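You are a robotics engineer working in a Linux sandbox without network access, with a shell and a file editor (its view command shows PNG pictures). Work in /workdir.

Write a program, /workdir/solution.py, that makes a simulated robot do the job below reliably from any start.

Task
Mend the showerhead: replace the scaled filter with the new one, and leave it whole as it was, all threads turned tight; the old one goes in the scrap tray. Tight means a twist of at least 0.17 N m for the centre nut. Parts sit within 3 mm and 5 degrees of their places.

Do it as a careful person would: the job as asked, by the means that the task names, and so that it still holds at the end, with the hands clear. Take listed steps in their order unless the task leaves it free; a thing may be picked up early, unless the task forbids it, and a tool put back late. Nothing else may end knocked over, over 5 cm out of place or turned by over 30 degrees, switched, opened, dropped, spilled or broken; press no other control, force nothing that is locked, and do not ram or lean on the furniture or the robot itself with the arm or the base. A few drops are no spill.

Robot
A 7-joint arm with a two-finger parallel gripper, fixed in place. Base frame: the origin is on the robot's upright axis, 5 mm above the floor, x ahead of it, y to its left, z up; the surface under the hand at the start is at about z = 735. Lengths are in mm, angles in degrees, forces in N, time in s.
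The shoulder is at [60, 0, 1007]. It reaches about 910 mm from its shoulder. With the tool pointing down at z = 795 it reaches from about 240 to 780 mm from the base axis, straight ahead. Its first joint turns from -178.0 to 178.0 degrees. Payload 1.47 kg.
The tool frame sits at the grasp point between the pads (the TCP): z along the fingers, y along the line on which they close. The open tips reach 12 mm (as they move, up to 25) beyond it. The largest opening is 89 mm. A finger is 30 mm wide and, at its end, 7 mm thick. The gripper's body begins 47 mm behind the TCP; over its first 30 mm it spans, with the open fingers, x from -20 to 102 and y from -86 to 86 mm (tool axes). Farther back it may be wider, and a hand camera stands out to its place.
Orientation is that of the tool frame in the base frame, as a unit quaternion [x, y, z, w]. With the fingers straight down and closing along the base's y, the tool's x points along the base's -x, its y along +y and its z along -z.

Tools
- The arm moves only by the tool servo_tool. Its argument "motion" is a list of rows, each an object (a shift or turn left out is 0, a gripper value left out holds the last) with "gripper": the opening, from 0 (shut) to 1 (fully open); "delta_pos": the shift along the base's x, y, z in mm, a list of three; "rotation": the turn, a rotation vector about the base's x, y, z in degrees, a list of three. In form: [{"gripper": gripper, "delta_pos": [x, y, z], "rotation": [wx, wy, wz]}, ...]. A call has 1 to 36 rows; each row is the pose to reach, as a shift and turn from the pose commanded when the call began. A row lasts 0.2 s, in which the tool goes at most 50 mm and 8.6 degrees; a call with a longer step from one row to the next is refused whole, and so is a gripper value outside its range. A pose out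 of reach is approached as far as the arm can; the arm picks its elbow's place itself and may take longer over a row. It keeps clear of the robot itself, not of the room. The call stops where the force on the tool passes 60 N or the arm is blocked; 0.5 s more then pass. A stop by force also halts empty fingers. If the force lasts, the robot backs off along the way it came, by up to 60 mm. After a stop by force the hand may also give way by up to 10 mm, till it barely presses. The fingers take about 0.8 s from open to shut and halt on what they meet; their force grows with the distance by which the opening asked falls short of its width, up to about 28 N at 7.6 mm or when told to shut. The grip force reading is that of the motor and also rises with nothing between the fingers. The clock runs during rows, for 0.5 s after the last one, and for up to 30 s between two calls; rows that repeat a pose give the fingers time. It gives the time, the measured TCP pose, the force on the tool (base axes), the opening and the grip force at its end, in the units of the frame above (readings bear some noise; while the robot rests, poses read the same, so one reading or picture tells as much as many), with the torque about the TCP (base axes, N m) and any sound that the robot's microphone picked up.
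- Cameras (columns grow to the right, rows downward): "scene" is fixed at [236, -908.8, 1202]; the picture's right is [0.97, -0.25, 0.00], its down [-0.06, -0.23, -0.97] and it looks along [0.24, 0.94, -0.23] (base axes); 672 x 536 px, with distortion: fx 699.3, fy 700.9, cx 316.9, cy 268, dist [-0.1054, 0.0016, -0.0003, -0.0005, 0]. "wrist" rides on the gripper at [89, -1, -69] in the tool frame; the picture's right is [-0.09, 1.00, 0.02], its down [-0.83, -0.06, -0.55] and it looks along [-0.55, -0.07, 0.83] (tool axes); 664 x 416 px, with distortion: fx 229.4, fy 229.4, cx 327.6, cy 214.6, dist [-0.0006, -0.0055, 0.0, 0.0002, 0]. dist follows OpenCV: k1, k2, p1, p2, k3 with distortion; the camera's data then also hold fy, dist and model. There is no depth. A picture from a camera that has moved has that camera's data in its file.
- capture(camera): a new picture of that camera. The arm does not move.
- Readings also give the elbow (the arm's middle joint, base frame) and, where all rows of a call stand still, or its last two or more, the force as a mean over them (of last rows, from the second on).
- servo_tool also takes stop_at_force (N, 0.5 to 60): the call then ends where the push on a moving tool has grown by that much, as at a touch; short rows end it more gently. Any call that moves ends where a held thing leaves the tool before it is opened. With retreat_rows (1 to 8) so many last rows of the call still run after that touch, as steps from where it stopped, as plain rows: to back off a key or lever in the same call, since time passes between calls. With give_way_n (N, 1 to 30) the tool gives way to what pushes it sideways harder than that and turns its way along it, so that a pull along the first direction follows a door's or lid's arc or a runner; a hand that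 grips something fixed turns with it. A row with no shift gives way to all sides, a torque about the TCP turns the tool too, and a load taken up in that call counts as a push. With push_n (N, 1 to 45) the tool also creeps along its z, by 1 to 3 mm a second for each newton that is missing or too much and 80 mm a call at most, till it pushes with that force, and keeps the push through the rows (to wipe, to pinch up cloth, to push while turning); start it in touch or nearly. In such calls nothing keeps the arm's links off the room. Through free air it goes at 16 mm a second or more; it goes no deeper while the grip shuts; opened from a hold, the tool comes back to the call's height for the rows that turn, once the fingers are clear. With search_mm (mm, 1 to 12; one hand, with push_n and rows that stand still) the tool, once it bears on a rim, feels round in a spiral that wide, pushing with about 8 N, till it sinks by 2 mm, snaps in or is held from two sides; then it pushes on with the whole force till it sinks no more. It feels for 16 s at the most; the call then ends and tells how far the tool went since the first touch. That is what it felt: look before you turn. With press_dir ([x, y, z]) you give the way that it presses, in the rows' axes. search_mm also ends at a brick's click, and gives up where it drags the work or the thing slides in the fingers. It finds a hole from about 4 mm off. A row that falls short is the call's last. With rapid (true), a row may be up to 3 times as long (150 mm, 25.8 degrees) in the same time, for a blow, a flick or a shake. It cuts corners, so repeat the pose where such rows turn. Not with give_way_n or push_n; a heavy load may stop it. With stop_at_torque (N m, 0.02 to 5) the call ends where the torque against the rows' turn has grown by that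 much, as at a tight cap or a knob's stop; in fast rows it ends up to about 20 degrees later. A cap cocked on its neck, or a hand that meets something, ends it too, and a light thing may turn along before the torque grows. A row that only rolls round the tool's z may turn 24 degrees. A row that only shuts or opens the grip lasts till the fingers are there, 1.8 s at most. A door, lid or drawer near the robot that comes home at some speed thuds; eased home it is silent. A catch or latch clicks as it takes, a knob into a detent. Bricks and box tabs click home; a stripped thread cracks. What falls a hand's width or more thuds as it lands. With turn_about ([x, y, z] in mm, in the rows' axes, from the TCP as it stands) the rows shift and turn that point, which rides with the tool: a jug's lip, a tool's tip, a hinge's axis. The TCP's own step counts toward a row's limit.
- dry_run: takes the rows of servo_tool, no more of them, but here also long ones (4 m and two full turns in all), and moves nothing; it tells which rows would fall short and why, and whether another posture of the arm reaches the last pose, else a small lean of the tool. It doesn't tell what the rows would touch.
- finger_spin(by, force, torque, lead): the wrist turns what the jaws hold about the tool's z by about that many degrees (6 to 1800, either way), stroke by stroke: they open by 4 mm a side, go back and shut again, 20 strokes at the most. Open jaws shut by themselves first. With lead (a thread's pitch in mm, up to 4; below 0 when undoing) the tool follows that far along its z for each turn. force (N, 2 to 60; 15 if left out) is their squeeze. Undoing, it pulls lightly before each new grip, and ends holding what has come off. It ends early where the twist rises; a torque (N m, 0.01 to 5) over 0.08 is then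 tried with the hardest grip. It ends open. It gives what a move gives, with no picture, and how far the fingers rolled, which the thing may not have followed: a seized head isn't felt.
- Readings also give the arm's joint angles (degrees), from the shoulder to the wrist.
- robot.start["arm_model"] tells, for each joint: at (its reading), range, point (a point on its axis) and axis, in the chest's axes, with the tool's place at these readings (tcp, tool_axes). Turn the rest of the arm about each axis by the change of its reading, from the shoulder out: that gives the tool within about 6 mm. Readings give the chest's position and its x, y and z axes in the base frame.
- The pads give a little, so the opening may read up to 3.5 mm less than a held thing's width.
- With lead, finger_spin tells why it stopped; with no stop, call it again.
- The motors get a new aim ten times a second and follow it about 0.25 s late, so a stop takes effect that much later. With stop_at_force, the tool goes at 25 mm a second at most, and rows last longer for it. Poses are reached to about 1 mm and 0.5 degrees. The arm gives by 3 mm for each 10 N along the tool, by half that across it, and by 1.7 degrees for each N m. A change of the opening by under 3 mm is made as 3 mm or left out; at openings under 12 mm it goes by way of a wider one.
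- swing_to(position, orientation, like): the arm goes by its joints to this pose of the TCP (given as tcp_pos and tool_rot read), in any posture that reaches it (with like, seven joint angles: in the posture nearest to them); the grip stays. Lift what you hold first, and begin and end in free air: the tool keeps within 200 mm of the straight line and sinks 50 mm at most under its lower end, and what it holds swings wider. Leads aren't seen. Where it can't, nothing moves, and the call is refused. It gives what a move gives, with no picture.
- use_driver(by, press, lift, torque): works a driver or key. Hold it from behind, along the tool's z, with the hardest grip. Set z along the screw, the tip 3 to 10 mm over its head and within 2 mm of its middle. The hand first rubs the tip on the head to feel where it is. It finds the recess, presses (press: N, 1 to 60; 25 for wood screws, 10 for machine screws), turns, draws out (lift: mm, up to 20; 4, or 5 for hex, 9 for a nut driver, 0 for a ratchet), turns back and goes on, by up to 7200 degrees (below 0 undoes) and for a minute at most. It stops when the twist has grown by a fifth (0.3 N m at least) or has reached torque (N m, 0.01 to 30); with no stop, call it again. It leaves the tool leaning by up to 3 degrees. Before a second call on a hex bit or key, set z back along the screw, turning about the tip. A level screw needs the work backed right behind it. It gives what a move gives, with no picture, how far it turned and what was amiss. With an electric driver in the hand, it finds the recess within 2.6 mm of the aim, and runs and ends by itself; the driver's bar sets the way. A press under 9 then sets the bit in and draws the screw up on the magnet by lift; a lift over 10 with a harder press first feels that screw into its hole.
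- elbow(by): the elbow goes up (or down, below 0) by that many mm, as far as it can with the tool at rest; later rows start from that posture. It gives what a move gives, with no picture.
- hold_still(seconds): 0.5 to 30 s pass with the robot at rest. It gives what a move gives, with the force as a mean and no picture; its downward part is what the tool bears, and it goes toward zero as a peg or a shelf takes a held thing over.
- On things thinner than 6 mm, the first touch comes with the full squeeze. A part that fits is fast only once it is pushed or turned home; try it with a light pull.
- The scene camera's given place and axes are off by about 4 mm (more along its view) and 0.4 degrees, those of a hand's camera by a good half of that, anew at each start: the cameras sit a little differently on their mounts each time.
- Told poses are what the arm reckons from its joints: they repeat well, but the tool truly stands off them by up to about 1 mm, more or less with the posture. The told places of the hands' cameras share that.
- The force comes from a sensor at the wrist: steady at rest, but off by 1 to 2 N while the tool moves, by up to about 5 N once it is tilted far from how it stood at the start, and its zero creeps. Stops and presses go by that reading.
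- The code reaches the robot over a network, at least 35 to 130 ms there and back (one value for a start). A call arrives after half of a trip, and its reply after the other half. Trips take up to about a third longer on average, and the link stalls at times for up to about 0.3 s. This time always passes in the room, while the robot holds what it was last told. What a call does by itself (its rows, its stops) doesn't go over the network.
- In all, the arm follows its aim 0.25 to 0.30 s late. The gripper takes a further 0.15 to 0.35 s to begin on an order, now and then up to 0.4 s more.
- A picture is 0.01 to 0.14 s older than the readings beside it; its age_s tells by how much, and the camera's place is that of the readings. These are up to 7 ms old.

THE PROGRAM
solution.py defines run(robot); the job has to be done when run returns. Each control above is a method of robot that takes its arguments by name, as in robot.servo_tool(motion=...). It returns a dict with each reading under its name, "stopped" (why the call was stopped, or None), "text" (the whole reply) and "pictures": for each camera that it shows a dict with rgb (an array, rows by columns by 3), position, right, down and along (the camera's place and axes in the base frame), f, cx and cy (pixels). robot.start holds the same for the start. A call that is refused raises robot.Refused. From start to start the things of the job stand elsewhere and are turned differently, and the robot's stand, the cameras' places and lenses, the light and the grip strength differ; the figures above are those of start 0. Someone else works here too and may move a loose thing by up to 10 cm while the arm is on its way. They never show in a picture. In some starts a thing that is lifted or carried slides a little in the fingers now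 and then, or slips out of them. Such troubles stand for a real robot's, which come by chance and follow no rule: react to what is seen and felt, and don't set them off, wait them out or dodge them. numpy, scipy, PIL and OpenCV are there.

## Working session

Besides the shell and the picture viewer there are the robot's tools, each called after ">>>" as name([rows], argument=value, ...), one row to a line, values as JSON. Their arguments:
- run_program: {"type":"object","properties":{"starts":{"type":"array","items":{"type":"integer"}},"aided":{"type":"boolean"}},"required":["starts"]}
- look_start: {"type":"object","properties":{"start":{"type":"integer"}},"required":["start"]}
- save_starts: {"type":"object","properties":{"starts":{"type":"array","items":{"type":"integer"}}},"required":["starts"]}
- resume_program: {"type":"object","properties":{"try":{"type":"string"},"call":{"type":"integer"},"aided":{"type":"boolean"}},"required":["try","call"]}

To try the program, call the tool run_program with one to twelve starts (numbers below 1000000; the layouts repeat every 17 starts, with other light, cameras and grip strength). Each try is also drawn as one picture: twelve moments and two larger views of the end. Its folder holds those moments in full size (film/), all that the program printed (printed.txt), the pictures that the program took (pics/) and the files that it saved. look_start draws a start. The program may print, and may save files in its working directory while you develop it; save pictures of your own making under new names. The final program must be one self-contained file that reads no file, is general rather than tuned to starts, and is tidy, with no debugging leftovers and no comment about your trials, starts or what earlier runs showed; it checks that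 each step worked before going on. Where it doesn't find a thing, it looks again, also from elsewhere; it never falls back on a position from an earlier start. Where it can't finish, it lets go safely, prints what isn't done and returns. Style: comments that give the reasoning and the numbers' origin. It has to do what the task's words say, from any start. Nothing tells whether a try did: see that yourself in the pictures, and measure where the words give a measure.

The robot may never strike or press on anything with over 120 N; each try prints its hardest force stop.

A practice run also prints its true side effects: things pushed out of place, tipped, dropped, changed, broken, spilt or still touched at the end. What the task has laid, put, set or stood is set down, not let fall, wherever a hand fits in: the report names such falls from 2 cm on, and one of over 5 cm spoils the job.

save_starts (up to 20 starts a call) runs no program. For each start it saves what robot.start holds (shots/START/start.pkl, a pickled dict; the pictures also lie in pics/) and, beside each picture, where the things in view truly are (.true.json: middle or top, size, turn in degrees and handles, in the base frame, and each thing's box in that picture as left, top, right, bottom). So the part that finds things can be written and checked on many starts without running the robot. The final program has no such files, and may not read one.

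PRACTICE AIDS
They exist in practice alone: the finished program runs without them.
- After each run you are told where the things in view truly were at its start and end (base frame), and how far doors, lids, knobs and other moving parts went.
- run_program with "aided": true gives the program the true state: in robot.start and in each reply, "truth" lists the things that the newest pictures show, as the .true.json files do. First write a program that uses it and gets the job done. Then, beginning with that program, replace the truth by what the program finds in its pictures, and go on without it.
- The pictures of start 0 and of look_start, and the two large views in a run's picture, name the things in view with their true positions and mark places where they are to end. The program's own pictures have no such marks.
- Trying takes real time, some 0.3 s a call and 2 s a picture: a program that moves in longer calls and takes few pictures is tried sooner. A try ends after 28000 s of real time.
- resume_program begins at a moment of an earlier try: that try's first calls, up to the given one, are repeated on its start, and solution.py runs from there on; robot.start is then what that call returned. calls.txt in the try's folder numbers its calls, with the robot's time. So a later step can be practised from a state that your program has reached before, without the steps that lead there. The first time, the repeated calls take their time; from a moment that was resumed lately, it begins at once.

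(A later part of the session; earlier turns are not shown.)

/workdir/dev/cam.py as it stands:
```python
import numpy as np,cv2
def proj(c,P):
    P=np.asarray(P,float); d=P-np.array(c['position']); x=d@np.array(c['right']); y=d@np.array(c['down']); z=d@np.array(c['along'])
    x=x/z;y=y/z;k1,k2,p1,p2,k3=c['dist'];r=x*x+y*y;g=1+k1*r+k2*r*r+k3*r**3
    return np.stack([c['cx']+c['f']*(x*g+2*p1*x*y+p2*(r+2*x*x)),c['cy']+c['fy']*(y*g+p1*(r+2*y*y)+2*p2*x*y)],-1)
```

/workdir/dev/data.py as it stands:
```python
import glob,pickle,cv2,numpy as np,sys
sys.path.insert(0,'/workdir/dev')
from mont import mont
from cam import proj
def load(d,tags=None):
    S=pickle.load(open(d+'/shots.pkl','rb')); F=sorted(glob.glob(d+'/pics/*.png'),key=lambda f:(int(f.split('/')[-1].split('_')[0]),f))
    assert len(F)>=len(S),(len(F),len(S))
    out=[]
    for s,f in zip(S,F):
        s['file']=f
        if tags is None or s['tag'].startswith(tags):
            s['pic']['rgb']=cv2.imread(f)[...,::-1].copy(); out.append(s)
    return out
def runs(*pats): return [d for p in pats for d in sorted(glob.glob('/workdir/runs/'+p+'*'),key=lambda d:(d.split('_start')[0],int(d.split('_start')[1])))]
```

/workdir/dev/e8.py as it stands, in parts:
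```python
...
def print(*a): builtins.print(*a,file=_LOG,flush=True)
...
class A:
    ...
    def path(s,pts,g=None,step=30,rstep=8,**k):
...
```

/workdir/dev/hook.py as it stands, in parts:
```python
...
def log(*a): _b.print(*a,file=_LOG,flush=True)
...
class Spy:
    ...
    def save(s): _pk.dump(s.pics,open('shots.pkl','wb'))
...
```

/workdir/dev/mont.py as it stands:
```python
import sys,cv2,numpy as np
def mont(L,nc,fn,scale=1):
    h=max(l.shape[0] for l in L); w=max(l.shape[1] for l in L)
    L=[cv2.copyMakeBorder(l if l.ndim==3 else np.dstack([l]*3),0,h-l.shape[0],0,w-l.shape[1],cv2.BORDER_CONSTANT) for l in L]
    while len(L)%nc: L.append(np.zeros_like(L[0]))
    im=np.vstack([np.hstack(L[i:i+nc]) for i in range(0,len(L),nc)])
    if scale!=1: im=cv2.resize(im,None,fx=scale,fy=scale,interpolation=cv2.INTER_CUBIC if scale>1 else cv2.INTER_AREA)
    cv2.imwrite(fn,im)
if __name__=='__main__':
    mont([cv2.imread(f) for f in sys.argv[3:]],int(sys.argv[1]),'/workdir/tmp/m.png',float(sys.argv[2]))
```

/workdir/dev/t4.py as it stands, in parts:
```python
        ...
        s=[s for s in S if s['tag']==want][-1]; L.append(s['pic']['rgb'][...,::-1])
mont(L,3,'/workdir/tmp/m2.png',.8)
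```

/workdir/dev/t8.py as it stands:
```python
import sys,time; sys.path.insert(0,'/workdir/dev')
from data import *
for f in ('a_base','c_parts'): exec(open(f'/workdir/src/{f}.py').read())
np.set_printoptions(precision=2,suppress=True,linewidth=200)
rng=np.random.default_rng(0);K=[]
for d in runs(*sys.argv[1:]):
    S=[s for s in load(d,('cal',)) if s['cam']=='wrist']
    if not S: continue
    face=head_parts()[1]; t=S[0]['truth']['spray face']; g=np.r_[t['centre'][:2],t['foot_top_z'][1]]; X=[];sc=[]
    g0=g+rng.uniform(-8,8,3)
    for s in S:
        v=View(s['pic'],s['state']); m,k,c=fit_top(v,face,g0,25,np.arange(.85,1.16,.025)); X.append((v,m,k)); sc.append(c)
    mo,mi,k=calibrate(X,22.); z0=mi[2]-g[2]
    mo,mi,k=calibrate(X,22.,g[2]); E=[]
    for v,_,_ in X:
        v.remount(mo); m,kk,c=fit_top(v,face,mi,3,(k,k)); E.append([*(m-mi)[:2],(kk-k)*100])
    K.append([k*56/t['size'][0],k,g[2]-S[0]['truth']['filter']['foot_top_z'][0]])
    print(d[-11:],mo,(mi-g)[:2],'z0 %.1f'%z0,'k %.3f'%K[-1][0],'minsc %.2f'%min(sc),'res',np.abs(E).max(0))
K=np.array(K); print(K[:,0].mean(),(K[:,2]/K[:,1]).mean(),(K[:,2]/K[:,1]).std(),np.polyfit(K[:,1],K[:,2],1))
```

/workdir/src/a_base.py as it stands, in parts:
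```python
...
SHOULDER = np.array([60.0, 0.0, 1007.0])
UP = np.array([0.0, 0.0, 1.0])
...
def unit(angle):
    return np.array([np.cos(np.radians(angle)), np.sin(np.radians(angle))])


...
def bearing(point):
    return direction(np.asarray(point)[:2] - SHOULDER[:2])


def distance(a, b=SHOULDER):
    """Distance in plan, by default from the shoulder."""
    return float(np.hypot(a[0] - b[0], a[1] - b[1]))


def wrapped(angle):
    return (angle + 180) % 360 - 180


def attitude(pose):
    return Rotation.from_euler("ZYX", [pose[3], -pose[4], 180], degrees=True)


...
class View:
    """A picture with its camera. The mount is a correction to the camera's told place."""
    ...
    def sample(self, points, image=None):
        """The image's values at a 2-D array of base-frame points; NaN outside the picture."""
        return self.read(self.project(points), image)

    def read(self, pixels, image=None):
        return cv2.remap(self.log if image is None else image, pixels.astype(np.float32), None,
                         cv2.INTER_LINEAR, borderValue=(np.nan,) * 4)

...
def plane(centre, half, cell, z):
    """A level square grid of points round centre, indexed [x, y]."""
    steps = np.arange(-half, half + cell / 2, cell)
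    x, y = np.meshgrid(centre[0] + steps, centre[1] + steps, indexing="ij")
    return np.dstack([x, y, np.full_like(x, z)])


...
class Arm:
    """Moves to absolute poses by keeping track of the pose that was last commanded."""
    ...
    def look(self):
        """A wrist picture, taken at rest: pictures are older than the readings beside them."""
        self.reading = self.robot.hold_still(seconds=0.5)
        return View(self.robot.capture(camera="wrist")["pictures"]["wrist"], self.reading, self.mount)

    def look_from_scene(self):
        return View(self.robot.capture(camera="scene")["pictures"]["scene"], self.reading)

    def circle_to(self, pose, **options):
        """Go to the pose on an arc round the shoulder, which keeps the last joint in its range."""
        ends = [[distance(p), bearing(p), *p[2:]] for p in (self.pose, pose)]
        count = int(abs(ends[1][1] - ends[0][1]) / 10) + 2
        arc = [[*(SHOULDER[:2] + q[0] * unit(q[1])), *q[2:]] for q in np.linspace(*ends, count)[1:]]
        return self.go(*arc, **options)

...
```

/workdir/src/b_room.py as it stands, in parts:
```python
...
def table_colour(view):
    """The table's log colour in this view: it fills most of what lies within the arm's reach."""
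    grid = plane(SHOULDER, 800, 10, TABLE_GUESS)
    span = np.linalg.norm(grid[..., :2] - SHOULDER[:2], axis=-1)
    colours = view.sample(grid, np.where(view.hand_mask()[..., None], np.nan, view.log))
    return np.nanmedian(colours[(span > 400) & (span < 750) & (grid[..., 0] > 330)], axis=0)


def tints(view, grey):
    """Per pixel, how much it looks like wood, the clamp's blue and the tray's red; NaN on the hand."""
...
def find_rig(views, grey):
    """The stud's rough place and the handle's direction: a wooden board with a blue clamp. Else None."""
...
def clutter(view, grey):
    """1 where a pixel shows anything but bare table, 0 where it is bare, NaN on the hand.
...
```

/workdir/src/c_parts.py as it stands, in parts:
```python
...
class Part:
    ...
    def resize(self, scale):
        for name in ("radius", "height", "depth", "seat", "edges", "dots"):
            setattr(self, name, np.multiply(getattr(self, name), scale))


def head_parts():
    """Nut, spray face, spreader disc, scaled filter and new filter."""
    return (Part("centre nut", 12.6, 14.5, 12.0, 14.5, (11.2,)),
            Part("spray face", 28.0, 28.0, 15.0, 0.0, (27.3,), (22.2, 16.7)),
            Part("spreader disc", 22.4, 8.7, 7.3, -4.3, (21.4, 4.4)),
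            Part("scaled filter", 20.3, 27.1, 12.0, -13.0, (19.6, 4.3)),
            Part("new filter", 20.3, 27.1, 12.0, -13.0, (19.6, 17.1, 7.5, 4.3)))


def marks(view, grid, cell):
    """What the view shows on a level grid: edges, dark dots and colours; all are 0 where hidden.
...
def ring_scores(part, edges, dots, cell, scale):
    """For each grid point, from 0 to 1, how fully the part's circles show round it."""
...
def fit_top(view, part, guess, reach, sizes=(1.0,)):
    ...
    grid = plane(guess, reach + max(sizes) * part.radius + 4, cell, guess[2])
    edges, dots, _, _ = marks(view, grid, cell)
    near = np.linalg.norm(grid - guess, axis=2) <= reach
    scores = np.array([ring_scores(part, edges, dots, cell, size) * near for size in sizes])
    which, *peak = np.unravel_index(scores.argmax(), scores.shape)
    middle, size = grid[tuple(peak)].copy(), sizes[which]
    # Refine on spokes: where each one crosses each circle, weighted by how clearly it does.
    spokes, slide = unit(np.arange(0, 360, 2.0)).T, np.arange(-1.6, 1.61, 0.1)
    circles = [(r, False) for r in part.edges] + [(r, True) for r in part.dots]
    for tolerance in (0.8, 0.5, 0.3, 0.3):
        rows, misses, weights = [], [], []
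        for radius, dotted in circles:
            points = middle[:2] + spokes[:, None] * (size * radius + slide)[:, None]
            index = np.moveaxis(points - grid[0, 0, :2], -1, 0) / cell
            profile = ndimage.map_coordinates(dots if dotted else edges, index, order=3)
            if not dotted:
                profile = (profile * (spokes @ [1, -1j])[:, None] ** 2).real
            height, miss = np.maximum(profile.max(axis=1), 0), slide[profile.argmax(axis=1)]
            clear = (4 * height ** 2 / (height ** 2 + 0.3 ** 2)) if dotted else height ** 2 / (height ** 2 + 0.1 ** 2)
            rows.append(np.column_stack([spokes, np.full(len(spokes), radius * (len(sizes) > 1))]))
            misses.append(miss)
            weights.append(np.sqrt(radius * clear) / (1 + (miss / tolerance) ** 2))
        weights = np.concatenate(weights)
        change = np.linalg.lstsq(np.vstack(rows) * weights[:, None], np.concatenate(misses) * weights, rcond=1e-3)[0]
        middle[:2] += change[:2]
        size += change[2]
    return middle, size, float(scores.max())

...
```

View /workdir/tmp/m.png

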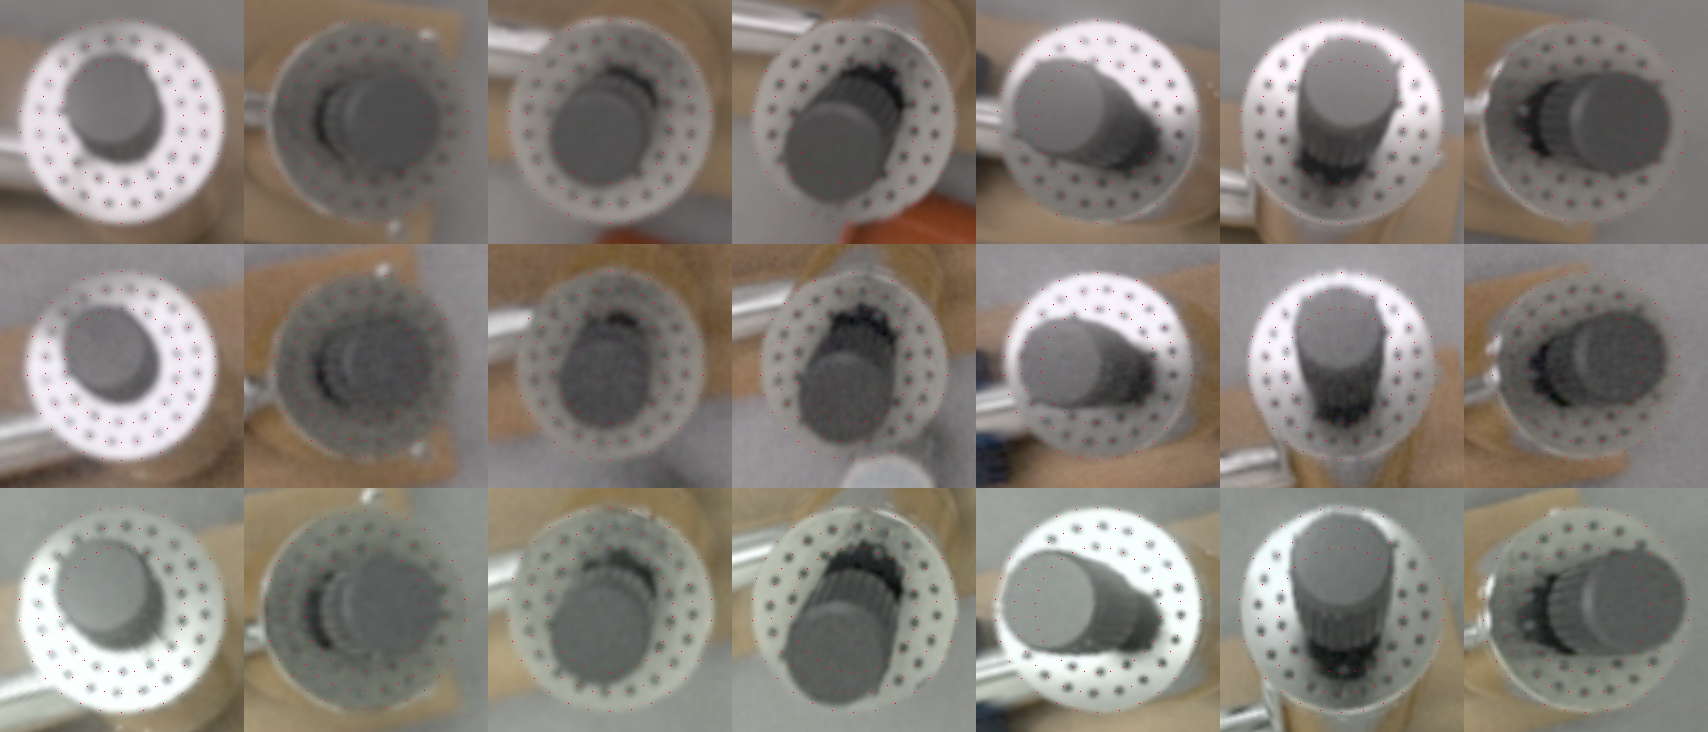

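```bash
cd /workdir && python3 - <<'EOF'
s=open('src/c_parts.py').read()
s=s.replace('''    circles = [(r, False) for r in part.edges] + [(r, True) for r in part.dots]
''','''    dotted = len(part.dots) > 0         # reflections shift the chrome's edge, but not its nozzles
''').replace("for radius, dotted in circles:","for radius in part.dots if dotted else part.edges:")
s=s.replace("""            clear = (4 * height ** 2 / (height ** 2 + 0.3 ** 2)) if dotted else height ** 2 / (height ** 2 + 0.1 ** 2)
""","""            clear = height ** 2 / (height ** 2 + np.percentile(height, 70 if dotted else 40) ** 2 + 0.03 ** 2)
""")
open('src/c_parts.py','w').write(s)
EOF
python3 dev/t8.py 011_start4 011_start2 012 | cut -c1-12,50-
cat > dev/t10.py <<'EOF'
import sys,time; sys.path.insert(0,'/workdir/dev')
from data import *
DEBUG=[]
for f in ('a_base','b_room','c_parts'): exec(open(f'/workdir/src/{f}.py').read())
np.set_printoptions(precision=2,suppress=True,linewidth=200)
L=[]
for d in runs(*sys.argv[1:]):
    S=[s for s in load(d,('survey',)) if s['cam']=='wrist']
    if not S: continue
    t=S[0]['truth']['filter']; g=np.r_[t['centre'][:2],t['foot_top_z'][1]]; c=S[0]['truth']['spray face']['centre']
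    p=head_parts()[4]; cell=1.5; grid=plane(c,380,cell,g[2]); t0=time.time(); A=0;N=0;C=0
    for s in S:
        v=View(s['pic'],s['state']); e,dd,col,sh=marks(v,grid,cell); sc=ring_scores(p,e,dd,cell,1); sh=ndimage.minimum_filter(sh,25)
        A=A+ndimage.maximum_filter(sc,3)*sh; N=N+sh; C=C+col*sh[...,None]
    A=A/(N+1); D=np.linalg.norm(grid-g,axis=2); i=np.unravel_index((A*(D<10)).argmax(),A.shape); j=np.unravel_index((A*(D>25)).argmax(),A.shape)
    print(d[-11:],(grid[i]-g)[:2],'%.2f %d false %.2f %d'%(A[i],N[i],A[j],N[j]),round(time.time()-t0,1))
EOF
python3 dev/t10.py 010 011 012
```

```text
/011_start4  [0.34 0.03] z0 -6.3 k 1.024 minsc 0.41 res [0.22 0.24 0.81]
/011_start2  [ 0.51 -0.76] z0 2.5 k 1.023 minsc 0.40 res [0.3  0.17 0.43]
/012_start0  [ 0.43 -0.49] z0 -1.8 k 1.009 minsc 0.35 res [0.26 0.71 1.55]
/012_start5  [ 0.33 -0.54] z0 -1.4 k 1.014 minsc 0.41 res [0.36 0.65 2.35]
/012_start6  [-0.28 -0.04] z0 2.2 k 1.010 minsc 0.38 res [0.51 0.23 1.21]
/012_start9  [-0.79  0.67] z0 0.9 k 1.019 minsc 0.42 res [0.33 0.23 0.57]
012_start11  [-0.75  0.01] z0 -2.4 k 1.018 minsc 0.41 res [0.23 0.13 0.93]
012_start12  [-0.52  0.17] z0 1.7 k 1.015 minsc 0.45 res [0.33 0.21 1.06]
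012_start13  [ 0.34 -0.24] z0 -2.0 k 1.014 minsc 0.40 res [0.26 0.23 0.72]
012_start14  [ 0.28 -0.32] z0 0.6 k 1.018 minsc 0.35 res [0.4  0.76 0.55]
012_start16  [-0.39 -0.19] z0 -0.8 k 0.997 minsc 0.36 res [0.37 0.29 0.94]
012_start26  [0.38 0.6 ] z0 -1.3 k 1.030 minsc 0.43 res [0.15 0.25 0.84]
1.01586328277576 [77.78 -2.17]
/010_start1 [0.  0.5] 0.53 11 false 0.25 8 1.1
/011_start2 [ 0.5 -3. ] 0.58 5 false 0.27 7 1.1
/011_start3 [-0.5  1.5] 0.58 7 false 0.24 7 1.1
/011_start4 [-0.5 -6. ] 0.53 9 false 0.30 5 1.1
/011_start6 [3.5 1. ] 0.57 11 false 0.28 7 1.0
/011_start7 [-5.  2.] 0.54 10 false 0.22 9 1.0
/011_start8 [2. 1.] 0.49 5 false 0.32 5 1.0
/012_start0 [0. 0.] 0.45 6 false 0.30 8 1.2
/012_start5 [ 1.5 -1.5] 0.56 13 false 0.25 10 1.3
/012_start6 [2.  2.5] 0.56 14 false 0.26 9 1.3
/012_start9 [0.  1.5] 0.53 10 false 0.26 9 1.3
012_start11 [-3.5 -2. ] 0.52 11 false 0.23 8 1.2
012_start12 [-2. -3.] 0.60 8 false 0.27 12 1.3
012_start13 [ 0. -1.] 0.60 10 false 0.27 7 1.2
012_start14 [0.5 1.5] 0.57 7 false 0.25 8 1.2
012_start15 [4.5 0.5] 0.53 10 false 0.31 7 1.2
012_start16 [-1.   1.5] 0.49 11 false 0.25 10 1.2
012_start26 [2. 0.] 0.56 10 false 0.25 10 1.2
012_start33 [-5.5  4.5] 0.39 11 false 0.19 10 1.3
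```

```bash
cd /workdir
python3 - <<'EOF'
import sys; sys.path.insert(0,'/workdir/dev')
from data import *
for s in load('/workdir/runs/012_start9',('survey','cal'))[::2]: print(s['tag'],s['state']['tcp_pos'],s['state']['joint angles'],s['state']['elbow'])
for s in load('/workdir/runs/011_start4',('see',)): print(s['tag'],s['state']['tcp_pos'],s['state']['joint angles'],s['state']['elbow'])
m=pickle.load(open('/workdir/shots/0/start.pkl','rb'))['arm_model']; print([j['range'] for j in m['joints']] if 'joints' in m else m)
EOF
python3 - <<'EOF'
s=open('/workdir/src/c_parts.py').read()
s=s.replace("(11.2,)","(11.4,)").replace("(27.3,), (22.2, 16.7)","(27.6,), (22.55, 17.0)").replace("(21.4, 4.4)","(21.8, 4.4)").replace("(19.6, 4.3)","(19.8, 4.3)").replace("(19.6, 17.1, 7.5, 4.3)","(20.0, 17.4, 7.6, 4.3)")
open('/workdir/src/c_parts.py','w').write(s)
EOF
cat > dev/e10.py <<'EOF'
def run(robot):
    r=Spy(robot)
    try: go(r)
    finally: r.save()
def go(r):
    a=Arm(r); F=r.truth['spray face']; c=np.array(F['centre'][:2]); top=F['foot_top_z'][1]; az=bearing(c)
    def ring(rad,b,off=0,lean=0): return np.array([*(SHOULDER[:2]+rad*unit(b)),1180,b+off,lean])
    b=bearing(a.pose); a.go([*(SHOULDER[:2]+min(540,distance(a.pose))*unit(b)),1180,a.pose[3],0],grip=89)
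    def swing(p):
        j0=a.reading['joint angles']
        try:
            a.reading=r.swing_to(position=p[:3].tolist(),orientation=attitude(p).as_quat().tolist(),like=[bearing(p),15,0,65,0,100,bearing(p)-p[3]])
            a.pose=p; a.turn=attitude(p)
        except r.Refused as e:
            log('REFUSED',e); a.circle_to(p)
        log('swing',j0,a.reading['joint angles'],a.tcp-p[:3],a.reading['t'])
    swing(ring(510,b))
    r.tag='survey'
    for b in np.arange(-60,61,20)*(1 if b<0 else -1): a.circle_to(ring(610,b,0,15)); a.look()
    log(a.reading['joint angles'],a.tcp-a.pose[:3])
    for da in (-10,-28,-46): a.circle_to(ring(510,az+da,115)); a.look()
    log(a.reading['joint angles'])
    for da in (10,28,46): a.circle_to(ring(510,az+da,-115)); a.look()
    log(a.reading['joint angles'])
    a.look_from_scene()
    for da in (20,0,-20): a.circle_to(ring(510,az+da,0)); a.look()
    a.circle_to(ring(510,az)); swing(ring(510,az))
EOF
cat src/a_base.py dev/hook.py dev/e10.py > solution.py
```

```text
survey [198.4, 310.9, 1184.7] [34.5, -50.7, 16.4, 129.7, 22.4, 71.2, -19.6] [-109.2, -98.1, 1232.1]
survey [375.1, 127.6, 1185.2] [10.8, -47.6, 6.2, 130.3, 8.0, 67.6, -6.9] [-118.9, -28.9, 1243.2]
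survey [374.7, -127.0, 1185.2] [-13.2, -47.9, -4.8, 130.8, -6.3, 67.0, 5.6] [-118.1, 37.1, 1242.0]
survey [198.1, -310.0, 1184.9] [-21.0, -54.4, -21.9, 128.8, -31.8, 76.1, 27.8] [-143.1, 57.0, 1217.0]
survey [240.7, 665.9, 1186.2] [58.4, 25.7, 25.3, 60.3, -13.4, 66.4, 5.8] [130.0, 156.2, 1249.9]
survey [495.2, 535.4, 1184.7] [39.8, 24.8, 16.8, 60.6, -8.8, 65.8, 3.9] [179.9, 120.1, 1252.1]
survey [675.1, 312.0, 1185.5] [21.5, 24.2, 8.1, 60.6, -4.2, 65.7, 1.9] [213.0, 68.1, 1252.9]
survey [727.1, 176.8, 1184.8] [12.4, 24.0, 3.7, 61.0, -1.9, 65.2, 0.7] [222.1, 39.1, 1253.0]
cal [472.2, 471.1, 938.3] [52.6, 32.4, -5.4, 77.2, 3.1, 70.5, 118.3] [186.1, 157.1, 1225.9]
cal [471.4, 471.2, 868.0] [24.5, 40.2, 33.5, 83.1, -23.4, 63.6, -106.6] [251.0, 119.0, 1203.1]
cal [471.8, 471.5, 868.0] [44.9, 35.8, 5.2, 83.6, -3.3, 60.8, 41.8] [208.0, 154.0, 1214.1]
see spray face [526.1, 32.7, 874.6] [4.7, 6.3, -0.7, 125.6, 0.1, 48.1, -0.1] [144.1, 6.1, 1292.0]
see spreader disc [526.0, 32.4, 869.8] [4.4, 6.8, -0.5, 125.8, 0.3, 47.4, -0.3] [146.9, 5.9, 1292.0]
see scaled filter [525.7, 32.1, 860.8] [4.0, 7.6, -0.1, 126.5, 0.1, 45.9, -0.3] [151.1, 6.0, 1291.0]
see filter [630.5, 299.9, 822.9] [26.4, 42.7, 2.0, 79.5, -1.8, 57.8, 21.0] [271.9, 106.9, 1187.1]
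see spreader disc [558.6, 149.9, 805.0] [15.3, 22.5, 1.5, 116.1, -1.0, 41.5, 1.2] [213.9, 44.0, 1258.0]
see spray face [623.8, 144.7, 823.6] [10.2, 30.6, 4.8, 99.7, -3.0, 49.6, -32.9] [250.0, 39.0, 1232.1]
see centre nut [625.1, 32.0, 811.2] [4.8, 29.2, -1.7, 104.2, 1.1, 46.8, -10.7] [248.0, 14.0, 1236.9]
{'at': [66.57, -51.39, -45.27, 120.91, -34.15, 98.68, -151.48], 'range': [[-175.0, 175.0], [-116.0, 118.0], [-175.0, 175.0], [-3.0, 181.0], [-175.0, 175.0], [-95.0, 178.0], [-175.0, 175.0]], 'point': [[60.0, 0.0, 0.0], [60.0, 0.0, 0.0], [-31.1, -210.1, 182.8], [12.3, -203.8, 211.7], [322.1, -85.1, 326.9], [322.1, -85.1, 326.9], [388.9, -48.8, 230.0]], 'axis': [[0.0, 0.0, 1.0], [-0.9175, 0.3977, 0.0], [-0.3108, -0.717, 0.624], [-0.4695, 0.6866, 0.5551], [0.8687, 0.4716, 0.1514], [-0.4771, 0.8788, 0.0003], [0.0003, 0.0005, -1.0]], 'slides': [False, False, False, False, False, False, False], 'tcp': [389.0, -48.7, 80.2], 'tool_axes': [[-1.0, 0.0004, -0.0003], [0.0004, 1.0, 0.0005], [0.0003, 0.0005, -1.0]]}
```

>>> run_program(starts=[0,2,4,6,8,9,12,15,23,26,33,43], aided=true)

```text
start 0: the program ran to its end; ended at 72 s after 53 calls; force stops 0; side effects: none; picture: runs/015_start0/film.png
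truly, at the start (base frame, mm): filter middle [464.0, 285.0, 749.0], turned -76.0 degrees; spray face middle [568.0, 317.0, 800.0], turned -80.0 degrees; centre nut middle [568.0, 317.0, 822.0], turned 40.0 degrees; scrap top [733.0, 103.0, 739.0], turned -93.0 degrees; emptied perforated bin middle [646.0, -206.0, 915.0], turned 95.0 degrees
truly, at the end (base frame, mm): filter middle [464.0, 285.0, 749.0], turned -76.0 degrees; spray face middle [568.0, 317.0, 800.0], turned -80.0 degrees; centre nut middle [568.0, 317.0, 822.0], turned 40.0 degrees; scrap top [733.0, 103.0, 739.0], turned -93.0 degrees

start 2: the program ran to its end; ended at 70 s after 53 calls; force stops 0; side effects: none; picture: runs/015_start2/film.png
truly, at the start (base frame, mm): filter middle [478.0, 154.0, 759.0], turned 61.0 degrees; spray face middle [599.0, 147.0, 808.0], turned -98.0 degrees; centre nut middle [599.0, 147.0, 829.0], turned -166.0 degrees; scrap top [711.0, -109.0, 749.0], turned -109.0 degrees; shower gel bottle middle [424.0, -30.0, 838.0], turned -124.0 degrees; scrap tray middle [711.0, -109.0, 757.0], turned -109.0 degrees
truly, at the end (base frame, mm): filter middle [478.0, 154.0, 759.0], turned 61.0 degrees; spray face middle [599.0, 147.0, 808.0], turned -98.0 degrees; centre nut middle [599.0, 147.0, 829.0], turned -166.0 degrees; scrap top [711.0, -109.0, 749.0], turned -109.0 degrees; shower gel bottle middle [424.0, -30.0, 838.0], turned -124.0 degrees; toilet roll middle [656.0, 309.0, 794.0], turned 157.0 degrees

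start 4: the program ran to its end; ended at 73 s after 53 calls; force stops 0; side effects: none; picture: runs/015_start4/film.png
truly, at the start (base frame, mm): filter middle [631.0, 300.0, 755.0], turned 66.0 degrees; spray face middle [526.0, 32.0, 805.0], turned -90.0 degrees; centre nut middle [526.0, 32.0, 828.0], turned -45.0 degrees; scrap top [648.0, -238.0, 745.0], turned -80.0 degrees; tumbler middle [489.0, -456.0, 787.0], turned -11.0 degrees; scrap tray middle [648.0, -238.0, 753.0], turned -80.0 degrees
truly, at the end (base frame, mm): filter middle [631.0, 300.0, 755.0], turned 66.0 degrees; spray face middle [526.0, 32.0, 805.0], turned -90.0 degrees; centre nut middle [526.0, 32.0, 828.0], turned -45.0 degrees; scrap top [648.0, -238.0, 745.0], turned -80.0 degrees; brown bottle middle [449.0, 160.0, 802.0], turned -80.0 degrees; leaflet middle [850.0, 34.0, 876.0], turned -91.0 degrees

start 6: the program ran to its end; ended at 73 s after 54 calls; force stops 0; side effects: none; picture: runs/015_start6/film.png
truly, at the start (base frame, mm): filter middle [687.0, -298.0, 748.0], turned 24.0 degrees; spray face middle [508.0, -358.0, 798.0], turned -139.0 degrees; centre nut middle [508.0, -358.0, 821.0], turned 175.0 degrees; scrap top [407.0, -648.0, 739.0], turned -134.0 degrees; spray bottle middle [306.0, -321.0, 870.0], turned 1.0 degrees; tumbler middle [190.0, -591.0, 781.0], turned 55.0 degrees
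truly, at the end (base frame, mm): filter middle [687.0, -298.0, 748.0], turned 24.0 degrees; spray face middle [508.0, -358.0, 798.0], turned -139.0 degrees; centre nut middle [508.0, -358.0, 821.0], turned 175.0 degrees; scrap top [407.0, -648.0, 739.0], turned -134.0 degrees; spray bottle middle [306.0, -321.0, 870.0], turned 1.0 degrees

start 8: the program ran to its end; ended at 70 s after 53 calls; force stops 0; side effects: none; picture: runs/015_start8/film.png
truly, at the start (base frame, mm): filter middle [490.0, 219.0, 748.0], turned 131.0 degrees; spray face middle [593.0, 90.0, 797.0], turned -93.0 degrees; centre nut middle [593.0, 90.0, 819.0], turned -169.0 degrees; scrap top [705.0, -170.0, 739.0], turned -107.0 degrees; scrap tray middle [705.0, -170.0, 747.0], turned -107.0 degrees
truly, at the end (base frame, mm): filter middle [490.0, 219.0, 748.0], turned 131.0 degrees; spray face middle [593.0, 90.0, 797.0], turned -93.0 degrees; centre nut middle [593.0, 90.0, 819.0], turned -169.0 degrees; scrap top [705.0, -170.0, 739.0], turned -107.0 degrees; spray bottle middle [683.0, 260.0, 870.0], turned 103.0 degrees

start 9: the program ran to its end; ended at 71 s after 54 calls; force stops 0; side effects: none; picture: runs/015_start9/film.png
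truly, at the start (base frame, mm): filter middle [332.0, 577.0, 748.0], turned -81.0 degrees; spray face middle [472.0, 471.0, 798.0], turned -77.0 degrees; centre nut middle [472.0, 471.0, 822.0], turned -6.0 degrees; scrap top [670.0, 242.0, 738.0], turned -87.0 degrees; scrap tray middle [670.0, 242.0, 746.0], turned -87.0 degrees
truly, at the end (base frame, mm): filter middle [332.0, 577.0, 748.0], turned -81.0 degrees; spray face middle [472.0, 471.0, 798.0], turned -77.0 degrees; centre nut middle [472.0, 471.0, 822.0], turned -6.0 degrees; scrap top [670.0, 242.0, 738.0], turned -87.0 degrees

start 12: the program ran to its end; ended at 72 s after 53 calls; force stops 0; side effects: none; picture: runs/015_start12/film.png
truly, at the start (base frame, mm): filter middle [638.0, -349.0, 757.0], turned -148.0 degrees; spray face middle [389.0, -452.0, 806.0], turned -120.0 degrees; centre nut middle [389.0, -452.0, 827.0], turned -120.0 degrees; scrap top [527.0, -495.0, 748.0], turned -77.0 degrees; tumbler middle [281.0, -311.0, 790.0], turned -144.0 degrees
truly, at the end (base frame, mm): filter middle [638.0, -349.0, 757.0], turned -148.0 degrees; spray face middle [389.0, -452.0, 806.0], turned -120.0 degrees; centre nut middle [389.0, -452.0, 827.0], turned -120.0 degrees; scrap top [527.0, -495.0, 748.0], turned -77.0 degrees; tumbler middle [281.0, -311.0, 790.0], turned -144.0 degrees

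start 15: the program ran to its end; ended at 72 s after 53 calls; force stops 0; side effects: none; picture: runs/015_start15/film.png
truly, at the start (base frame, mm): filter middle [558.0, 357.0, 754.0], turned 154.0 degrees; spray face middle [533.0, 244.0, 803.0], turned -91.0 degrees; centre nut middle [533.0, 244.0, 825.0], turned 120.0 degrees; scrap top [664.0, -25.0, 745.0], turned -87.0 degrees; junior shampoo bottle middle [387.0, 241.0, 843.0], turned 106.0 degrees; scrap tray middle [664.0, -25.0, 753.0], turned -87.0 degrees
truly, at the end (base frame, mm): filter middle [558.0, 357.0, 754.0], turned 154.0 degrees; spray face middle [533.0, 244.0, 803.0], turned -91.0 degrees; centre nut middle [533.0, 244.0, 825.0], turned 120.0 degrees; scrap top [664.0, -25.0, 745.0], turned -87.0 degrees; junior shampoo bottle middle [387.0, 241.0, 843.0], turned 106.0 degrees

start 23: the program ran to its end; ended at 75 s after 54 calls; force stops 0; side effects: none; picture: runs/015_start23/film.png
truly, at the start (base frame, mm): filter middle [687.0, -298.0, 748.0], turned 24.0 degrees; spray face middle [508.0, -358.0, 798.0], turned -139.0 degrees; centre nut middle [508.0, -358.0, 821.0], turned 175.0 degrees; scrap top [407.0, -648.0, 739.0], turned -134.0 degrees; brown bottle middle [621.0, -102.0, 796.0], turned 127.0 degrees
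truly, at the end (base frame, mm): filter middle [687.0, -298.0, 748.0], turned 24.0 degrees; spray face middle [508.0, -358.0, 798.0], turned -139.0 degrees; centre nut middle [508.0, -358.0, 821.0], turned 175.0 degrees; scrap top [407.0, -648.0, 739.0], turned -134.0 degrees

start 26: the program ran to its end; ended at 74 s after 54 calls; force stops 0; side effects: none; picture: runs/015_start26/film.png
truly, at the start (base frame, mm): filter middle [332.0, 577.0, 748.0], turned -81.0 degrees; spray face middle [471.0, 471.0, 798.0], turned -77.0 degrees; centre nut middle [471.0, 471.0, 822.0], turned -6.0 degrees; scrap top [670.0, 242.0, 738.0], turned -86.0 degrees; spray bottle middle [354.0, 296.0, 869.0], turned -26.0 degrees; scrap tray middle [670.0, 242.0, 746.0], turned -86.0 degrees
truly, at the end (base frame, mm): filter middle [332.0, 577.0, 748.0], turned -81.0 degrees; spray face middle [471.0, 471.0, 798.0], turned -77.0 degrees; centre nut middle [471.0, 471.0, 822.0], turned -6.0 degrees; scrap top [670.0, 242.0, 738.0], turned -86.0 degrees; spray bottle middle [354.0, 296.0, 869.0], turned -26.0 degrees

start 33: the program ran to its end; ended at 70 s after 53 calls; force stops 0; side effects: none; picture: runs/015_start33/film.png
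truly, at the start (base frame, mm): filter middle [596.0, 446.0, 758.0], turned 101.0 degrees; spray face middle [507.0, 442.0, 805.0], turned -79.0 degrees; centre nut middle [507.0, 442.0, 825.0], turned -79.0 degrees; scrap top [667.0, 220.0, 749.0], turned -88.0 degrees; perforated bin middle [340.0, 342.0, 925.0], turned 41.0 degrees
truly, at the end (base frame, mm): filter middle [596.0, 446.0, 758.0], turned 101.0 degrees; spray face middle [507.0, 442.0, 805.0], turned -79.0 degrees; centre nut middle [507.0, 442.0, 825.0], turned -79.0 degrees; scrap top [667.0, 220.0, 749.0], turned -88.0 degrees; perforated bin middle [340.0, 342.0, 925.0], turned 41.0 degrees

start 43: the program ran to its end; ended at 73 s after 54 calls; force stops 0; side effects: none; picture: runs/015_start43/film.png
truly, at the start (base frame, mm): filter middle [332.0, 577.0, 748.0], turned -81.0 degrees; spray face middle [471.0, 471.0, 798.0], turned -77.0 degrees; centre nut middle [471.0, 471.0, 822.0], turned -6.0 degrees; scrap top [670.0, 242.0, 738.0], turned -86.0 degrees; emptied perforated bin middle [246.0, 762.0, 914.0], turned -85.0 degrees
truly, at the end (base frame, mm): filter middle [332.0, 577.0, 748.0], turned -81.0 degrees; spray face middle [471.0, 471.0, 798.0], turned -77.0 degrees; centre nut middle [471.0, 471.0, 822.0], turned -6.0 degrees; scrap top [670.0, 242.0, 738.0], turned -86.0 degrees
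```

```bash
cd /workdir && for s in 0 6 12; do cut -c1-220 runs/015_start$s/log.txt; done; grep -h -e REFUSED -e EXTRA runs/015*/log.txt | cut -c1-250 | head; grep -h swing runs/015*/log.txt | awk -F'[][]' 'NR%2==1{print $4}'; grep -h '^\[' runs/015*/log.txt | awk -F, '{printf "%s ",$3} NR%3==0{printf "|"}'
cat > dev/t1.py <<'EOF'
import sys,time; sys.path.insert(0,'/workdir/dev')
from data import *
DEBUG=[]
for f in ('a_base','b_room'): exec(open(f'/workdir/src/{f}.py').read())
def carve(views, masks, grid, table):
    heights = np.zeros(grid.shape[:2]); alive=np.ones(grid.shape[:2],bool)
    for height in np.arange(4, TALLEST, 8.0):
        seen = np.array([view.sample(grid + (table + height - grid[0, 0, 2]) * UP, mask) for view, mask in zip(views, masks)])
        empty = (seen < 0.2).sum(axis=0) > 0.15 * np.isfinite(seen).sum(axis=0)
        alive&=~empty
        heights[alive] = height + 4
    return heights
L=[];M=[]
for d in runs(*sys.argv[1:]):
    S=[s for s in load(d,('survey',)) if s['cam']=='wrist'][:13]
    if not S: continue
    t=S[-1]['truth']; F=t['spray face']; T=t['filter']['foot_top_z'][0]
    V=[View(s['pic'],s['state']) for s in S]; t0=time.time()
    g=np.array([table_colour(v) for v in V]); grey=np.median(g-g.mean(1,keepdims=True),0)
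    r=find_rig(V[:7],grey); t1=time.time()
    masks=[clutter(v,grey) for v in V]; grid=plane(F['centre'],420,6,T); H=carve(V,masks,grid,T)
    print(d[-11:],np.round(r[0]-F['centre'][:2]),wrapped(r[1]-F['yaw']),np.round(DEBUG[-1],2),'t',round(t1-t0,1),round(time.time()-t1,1))
    im=cv2.applyColorMap(np.uint8(np.sqrt(H/384)*255),cv2.COLORMAP_TURBO); im=cv2.resize(im,None,fx=3,fy=3,interpolation=cv2.INTER_NEAREST)
    for n,o in t.items():
        if 'centre' in o:
            p=(np.array(o['centre'][:2])-grid[0,0,:2])/6*3+1; cv2.polylines(im,[np.int32(cv2.boxPoints(((p[1],p[0]),(o['size'][1]/2,o['size'][0]/2),-o['yaw'])))],True,(255,255,255),1); cv2.putText(im,n[:3]+str(int(o['size'][2])),(int(p[1])-15,int(p[0])),0,.35,(255,255,255))
    L.append(im)
    k=11; im=S[k]['pic']['rgb'][...,::-1].copy(); im[masks[k]==1,1]=200; im[np.isnan(masks[k]),0]=150; M.append(im)
mont(L,4,'/workdir/tmp/m.png'); mont(M[:9],3,'/workdir/tmp/m2.png',.8)
EOF
python3 -W ignore dev/t1.py 015
```

```text
swing [69.2, -43.0, -42.3, 102.4, -29.2, 109.6, -155.0] [-10.5, 12.4, 2.6, 66.0, -0.6, 101.6, 0.5] [ 0.31 -0.22 -0.1 ] 5.3
[41.7, 21.3, 27.2, 60.5, -11.3, 85.3, 5.4] [-0.    0.12 -0.3 ]
[-21.7, 12.3, 9.6, 66.3, -1.9, 101.4, -114.0]
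[53.6, 14.0, 31.5, 65.9, -7.5, 102.0, 119.8]
swing [12.4, 13.7, 25.3, 65.6, -6.2, 102.2, 3.9] [29.9, 12.5, 2.8, 65.8, -0.8, 101.8, 0.5] [-0.07  0.01  0.1 ] 71.6
swing [-69.5, -17.7, 0.0, 99.6, 0.0, 98.1, 110.5] [-64.9, 12.6, -5.9, 65.7, 1.3, 101.9, -0.9] [0.38 0.02 0.  ] 4.5
[30.1, 24.8, 46.5, 60.1, -20.8, 86.9, 9.9] [-0.4   0.32 -0.1 ]
[-92.8, 12.3, 10.1, 66.4, -2.1, 101.3, -113.8]
[-16.0, 14.1, 30.1, 65.6, -7.2, 102.3, 119.5]
swing [-57.6, 13.4, 24.6, 65.7, -6.0, 102.1, 3.6] [-40.2, 12.5, 2.1, 65.8, -0.7, 101.8, 0.3] [ 0.08  0.08 -0.2 ] 72.8
swing [-76.9, 12.4, -2.3, 65.9, 0.5, 101.7, 100.9] [-80.9, 12.4, 2.7, 66.0, -0.6, 101.6, 0.2] [ 0.36 -0.09  0.  ] 4.2
[21.4, 19.2, 49.3, 68.2, -15.8, 78.8, 10.9] [ 0.2 -0.3  0.1]
[-96.3, 12.5, -4.6, 65.8, 1.1, 101.7, -115.4]
[-26.4, 13.6, 23.4, 65.4, -5.1, 102.2, 118.4]
swing [-61.9, 12.6, 10.1, 65.9, -2.4, 101.7, 1.4] [-53.5, 12.4, -0.5, 66.1, 0.1, 101.6, 0.0] [ 0.07 -0.16 -0.4 ] 72.2
-10.5, 12.4, 2.6, 66.0, -0.6, 101.6, 0.5
-80.9, 12.4, 2.7, 66.0, -0.6, 101.6, 0.2
-1.3, 12.5, -0.1, 65.8, 0.2, 101.7, -0.1
-27.4, 12.5, -2.0, 65.8, 0.5, 101.8, -0.3
-5.6, 12.1, 1.9, 66.4, -0.6, 101.3, 0.3
25.0, 12.5, -5.5, 65.9, 1.0, 101.6, -0.6
-2.9, 12.5, -0.6, 65.8, 0.1, 101.7, -0.2
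-32.6, 12.4, -0.6, 66.0, 0.0, 101.7, 0.1
67.8, 12.7, 3.0, 65.5, -0.5, 102.1, 0.3
-64.9, 12.6, -5.9, 65.7, 1.3, 101.9, -0.9
-25.8, 12.3, 0.3, 66.1, -0.2, 101.4, 0.0
37.0, 12.5, -3.3, 65.8, 0.8, 101.7, -0.3
 27.2  9.6  31.5 | 49.3  -4.6  23.4 | 23.8  3.9  27.4 | 29.9  9.5  30.1 | 25.7  -23.4  -2.2 | -32.0  8.1  31.9 | 23.9  11.8  34.0 | 31.8  5.2  31.1 | -45.3  -9.9  18.5 | 46.5  10.1  30.1 | 30.4  2.5  29.2 | -34.6  6.2  30.6 |/015_start0 [ 2. -2.] 2.0 0.17 t 1.6 0.8
/015_start2 [ 6. -2.] -1.0 0.3 t 1.6 0.9
/015_start4 [ 4. -7.] 0.0 0.25 t 1.5 0.8
/015_start6 [ 2. 13.] 4.0 0.34 t 1.7 0.8
/015_start8 [7. 0.] 0.0 0.2 t 1.6 0.8Traceback (most recent call last):
  File "/workdir/dev/t1.py", line 22, in <module>
    print(d[-11:],np.round(r[0]-F['centre'][:2]),wrapped(r[1]-F['yaw']),np.round(DEBUG[-1],2),'t',round(t1-t0,1),round(time.time()-t1,1))
                           ~^^^
TypeError: 'NoneType' object is not subscriptable
```

View /workdir/tmp/m.png

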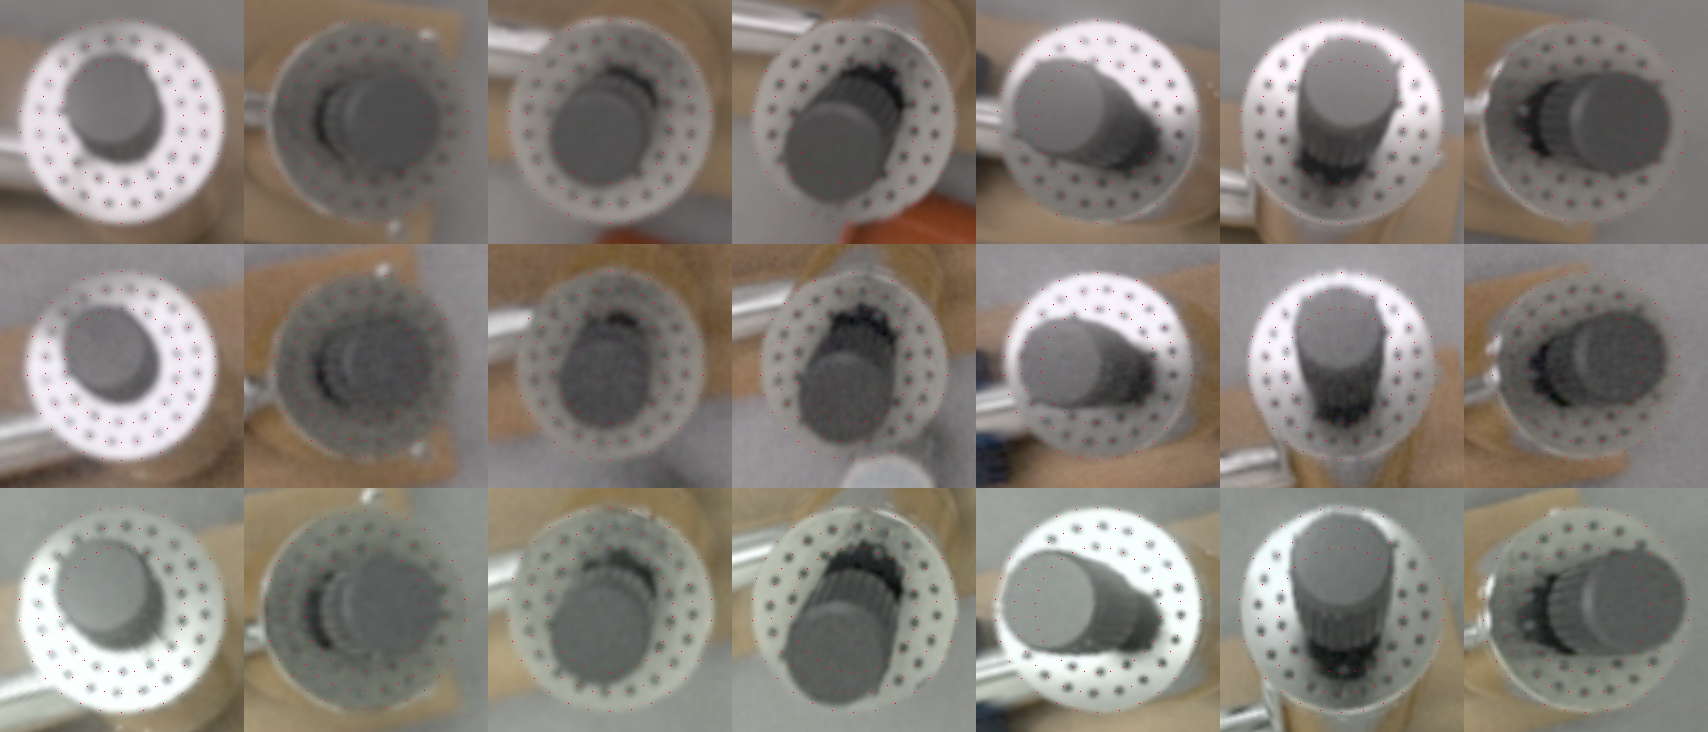

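```bash
cd /workdir && cat > dev/t11.py <<'EOF'
import sys,time; sys.path.insert(0,'/workdir/dev')
from data import *
DEBUG=[]
for f in ('a_base','b_room'): exec(open(f'/workdir/src/{f}.py').read())
L=[]
for d in runs(*sys.argv[1:]):
    S=[s for s in load(d,('survey',)) if s['cam']=='wrist'][:13]
    V=[View(s['pic'],s['state']) for s in S]; F=S[-1]['truth']['spray face']
    g=np.array([table_colour(v) for v in V]); grey=np.median(g-g.mean(1,keepdims=True),0)
    grid=plane(F['centre'][:2]+100*unit(F['yaw']),240,2,760); W=[V[i] for i in (3,4,5,6,7,10)]
    L+=[np.uint8(np.clip(np.nan_to_num(np.exp(v.sample(grid))-8),0,255))[...,::-1] for v in W]
    L+=[np.uint8(np.nan_to_num(v.sample(grid,tints(v,grey)),nan=.3)[...,[1,0,2]]*255) for v in W]
mont(L,6,'/workdir/tmp/m.png')
EOF
python3 -W ignore dev/t11.py 015_start9 015_start0
```

```text
(no output)
```

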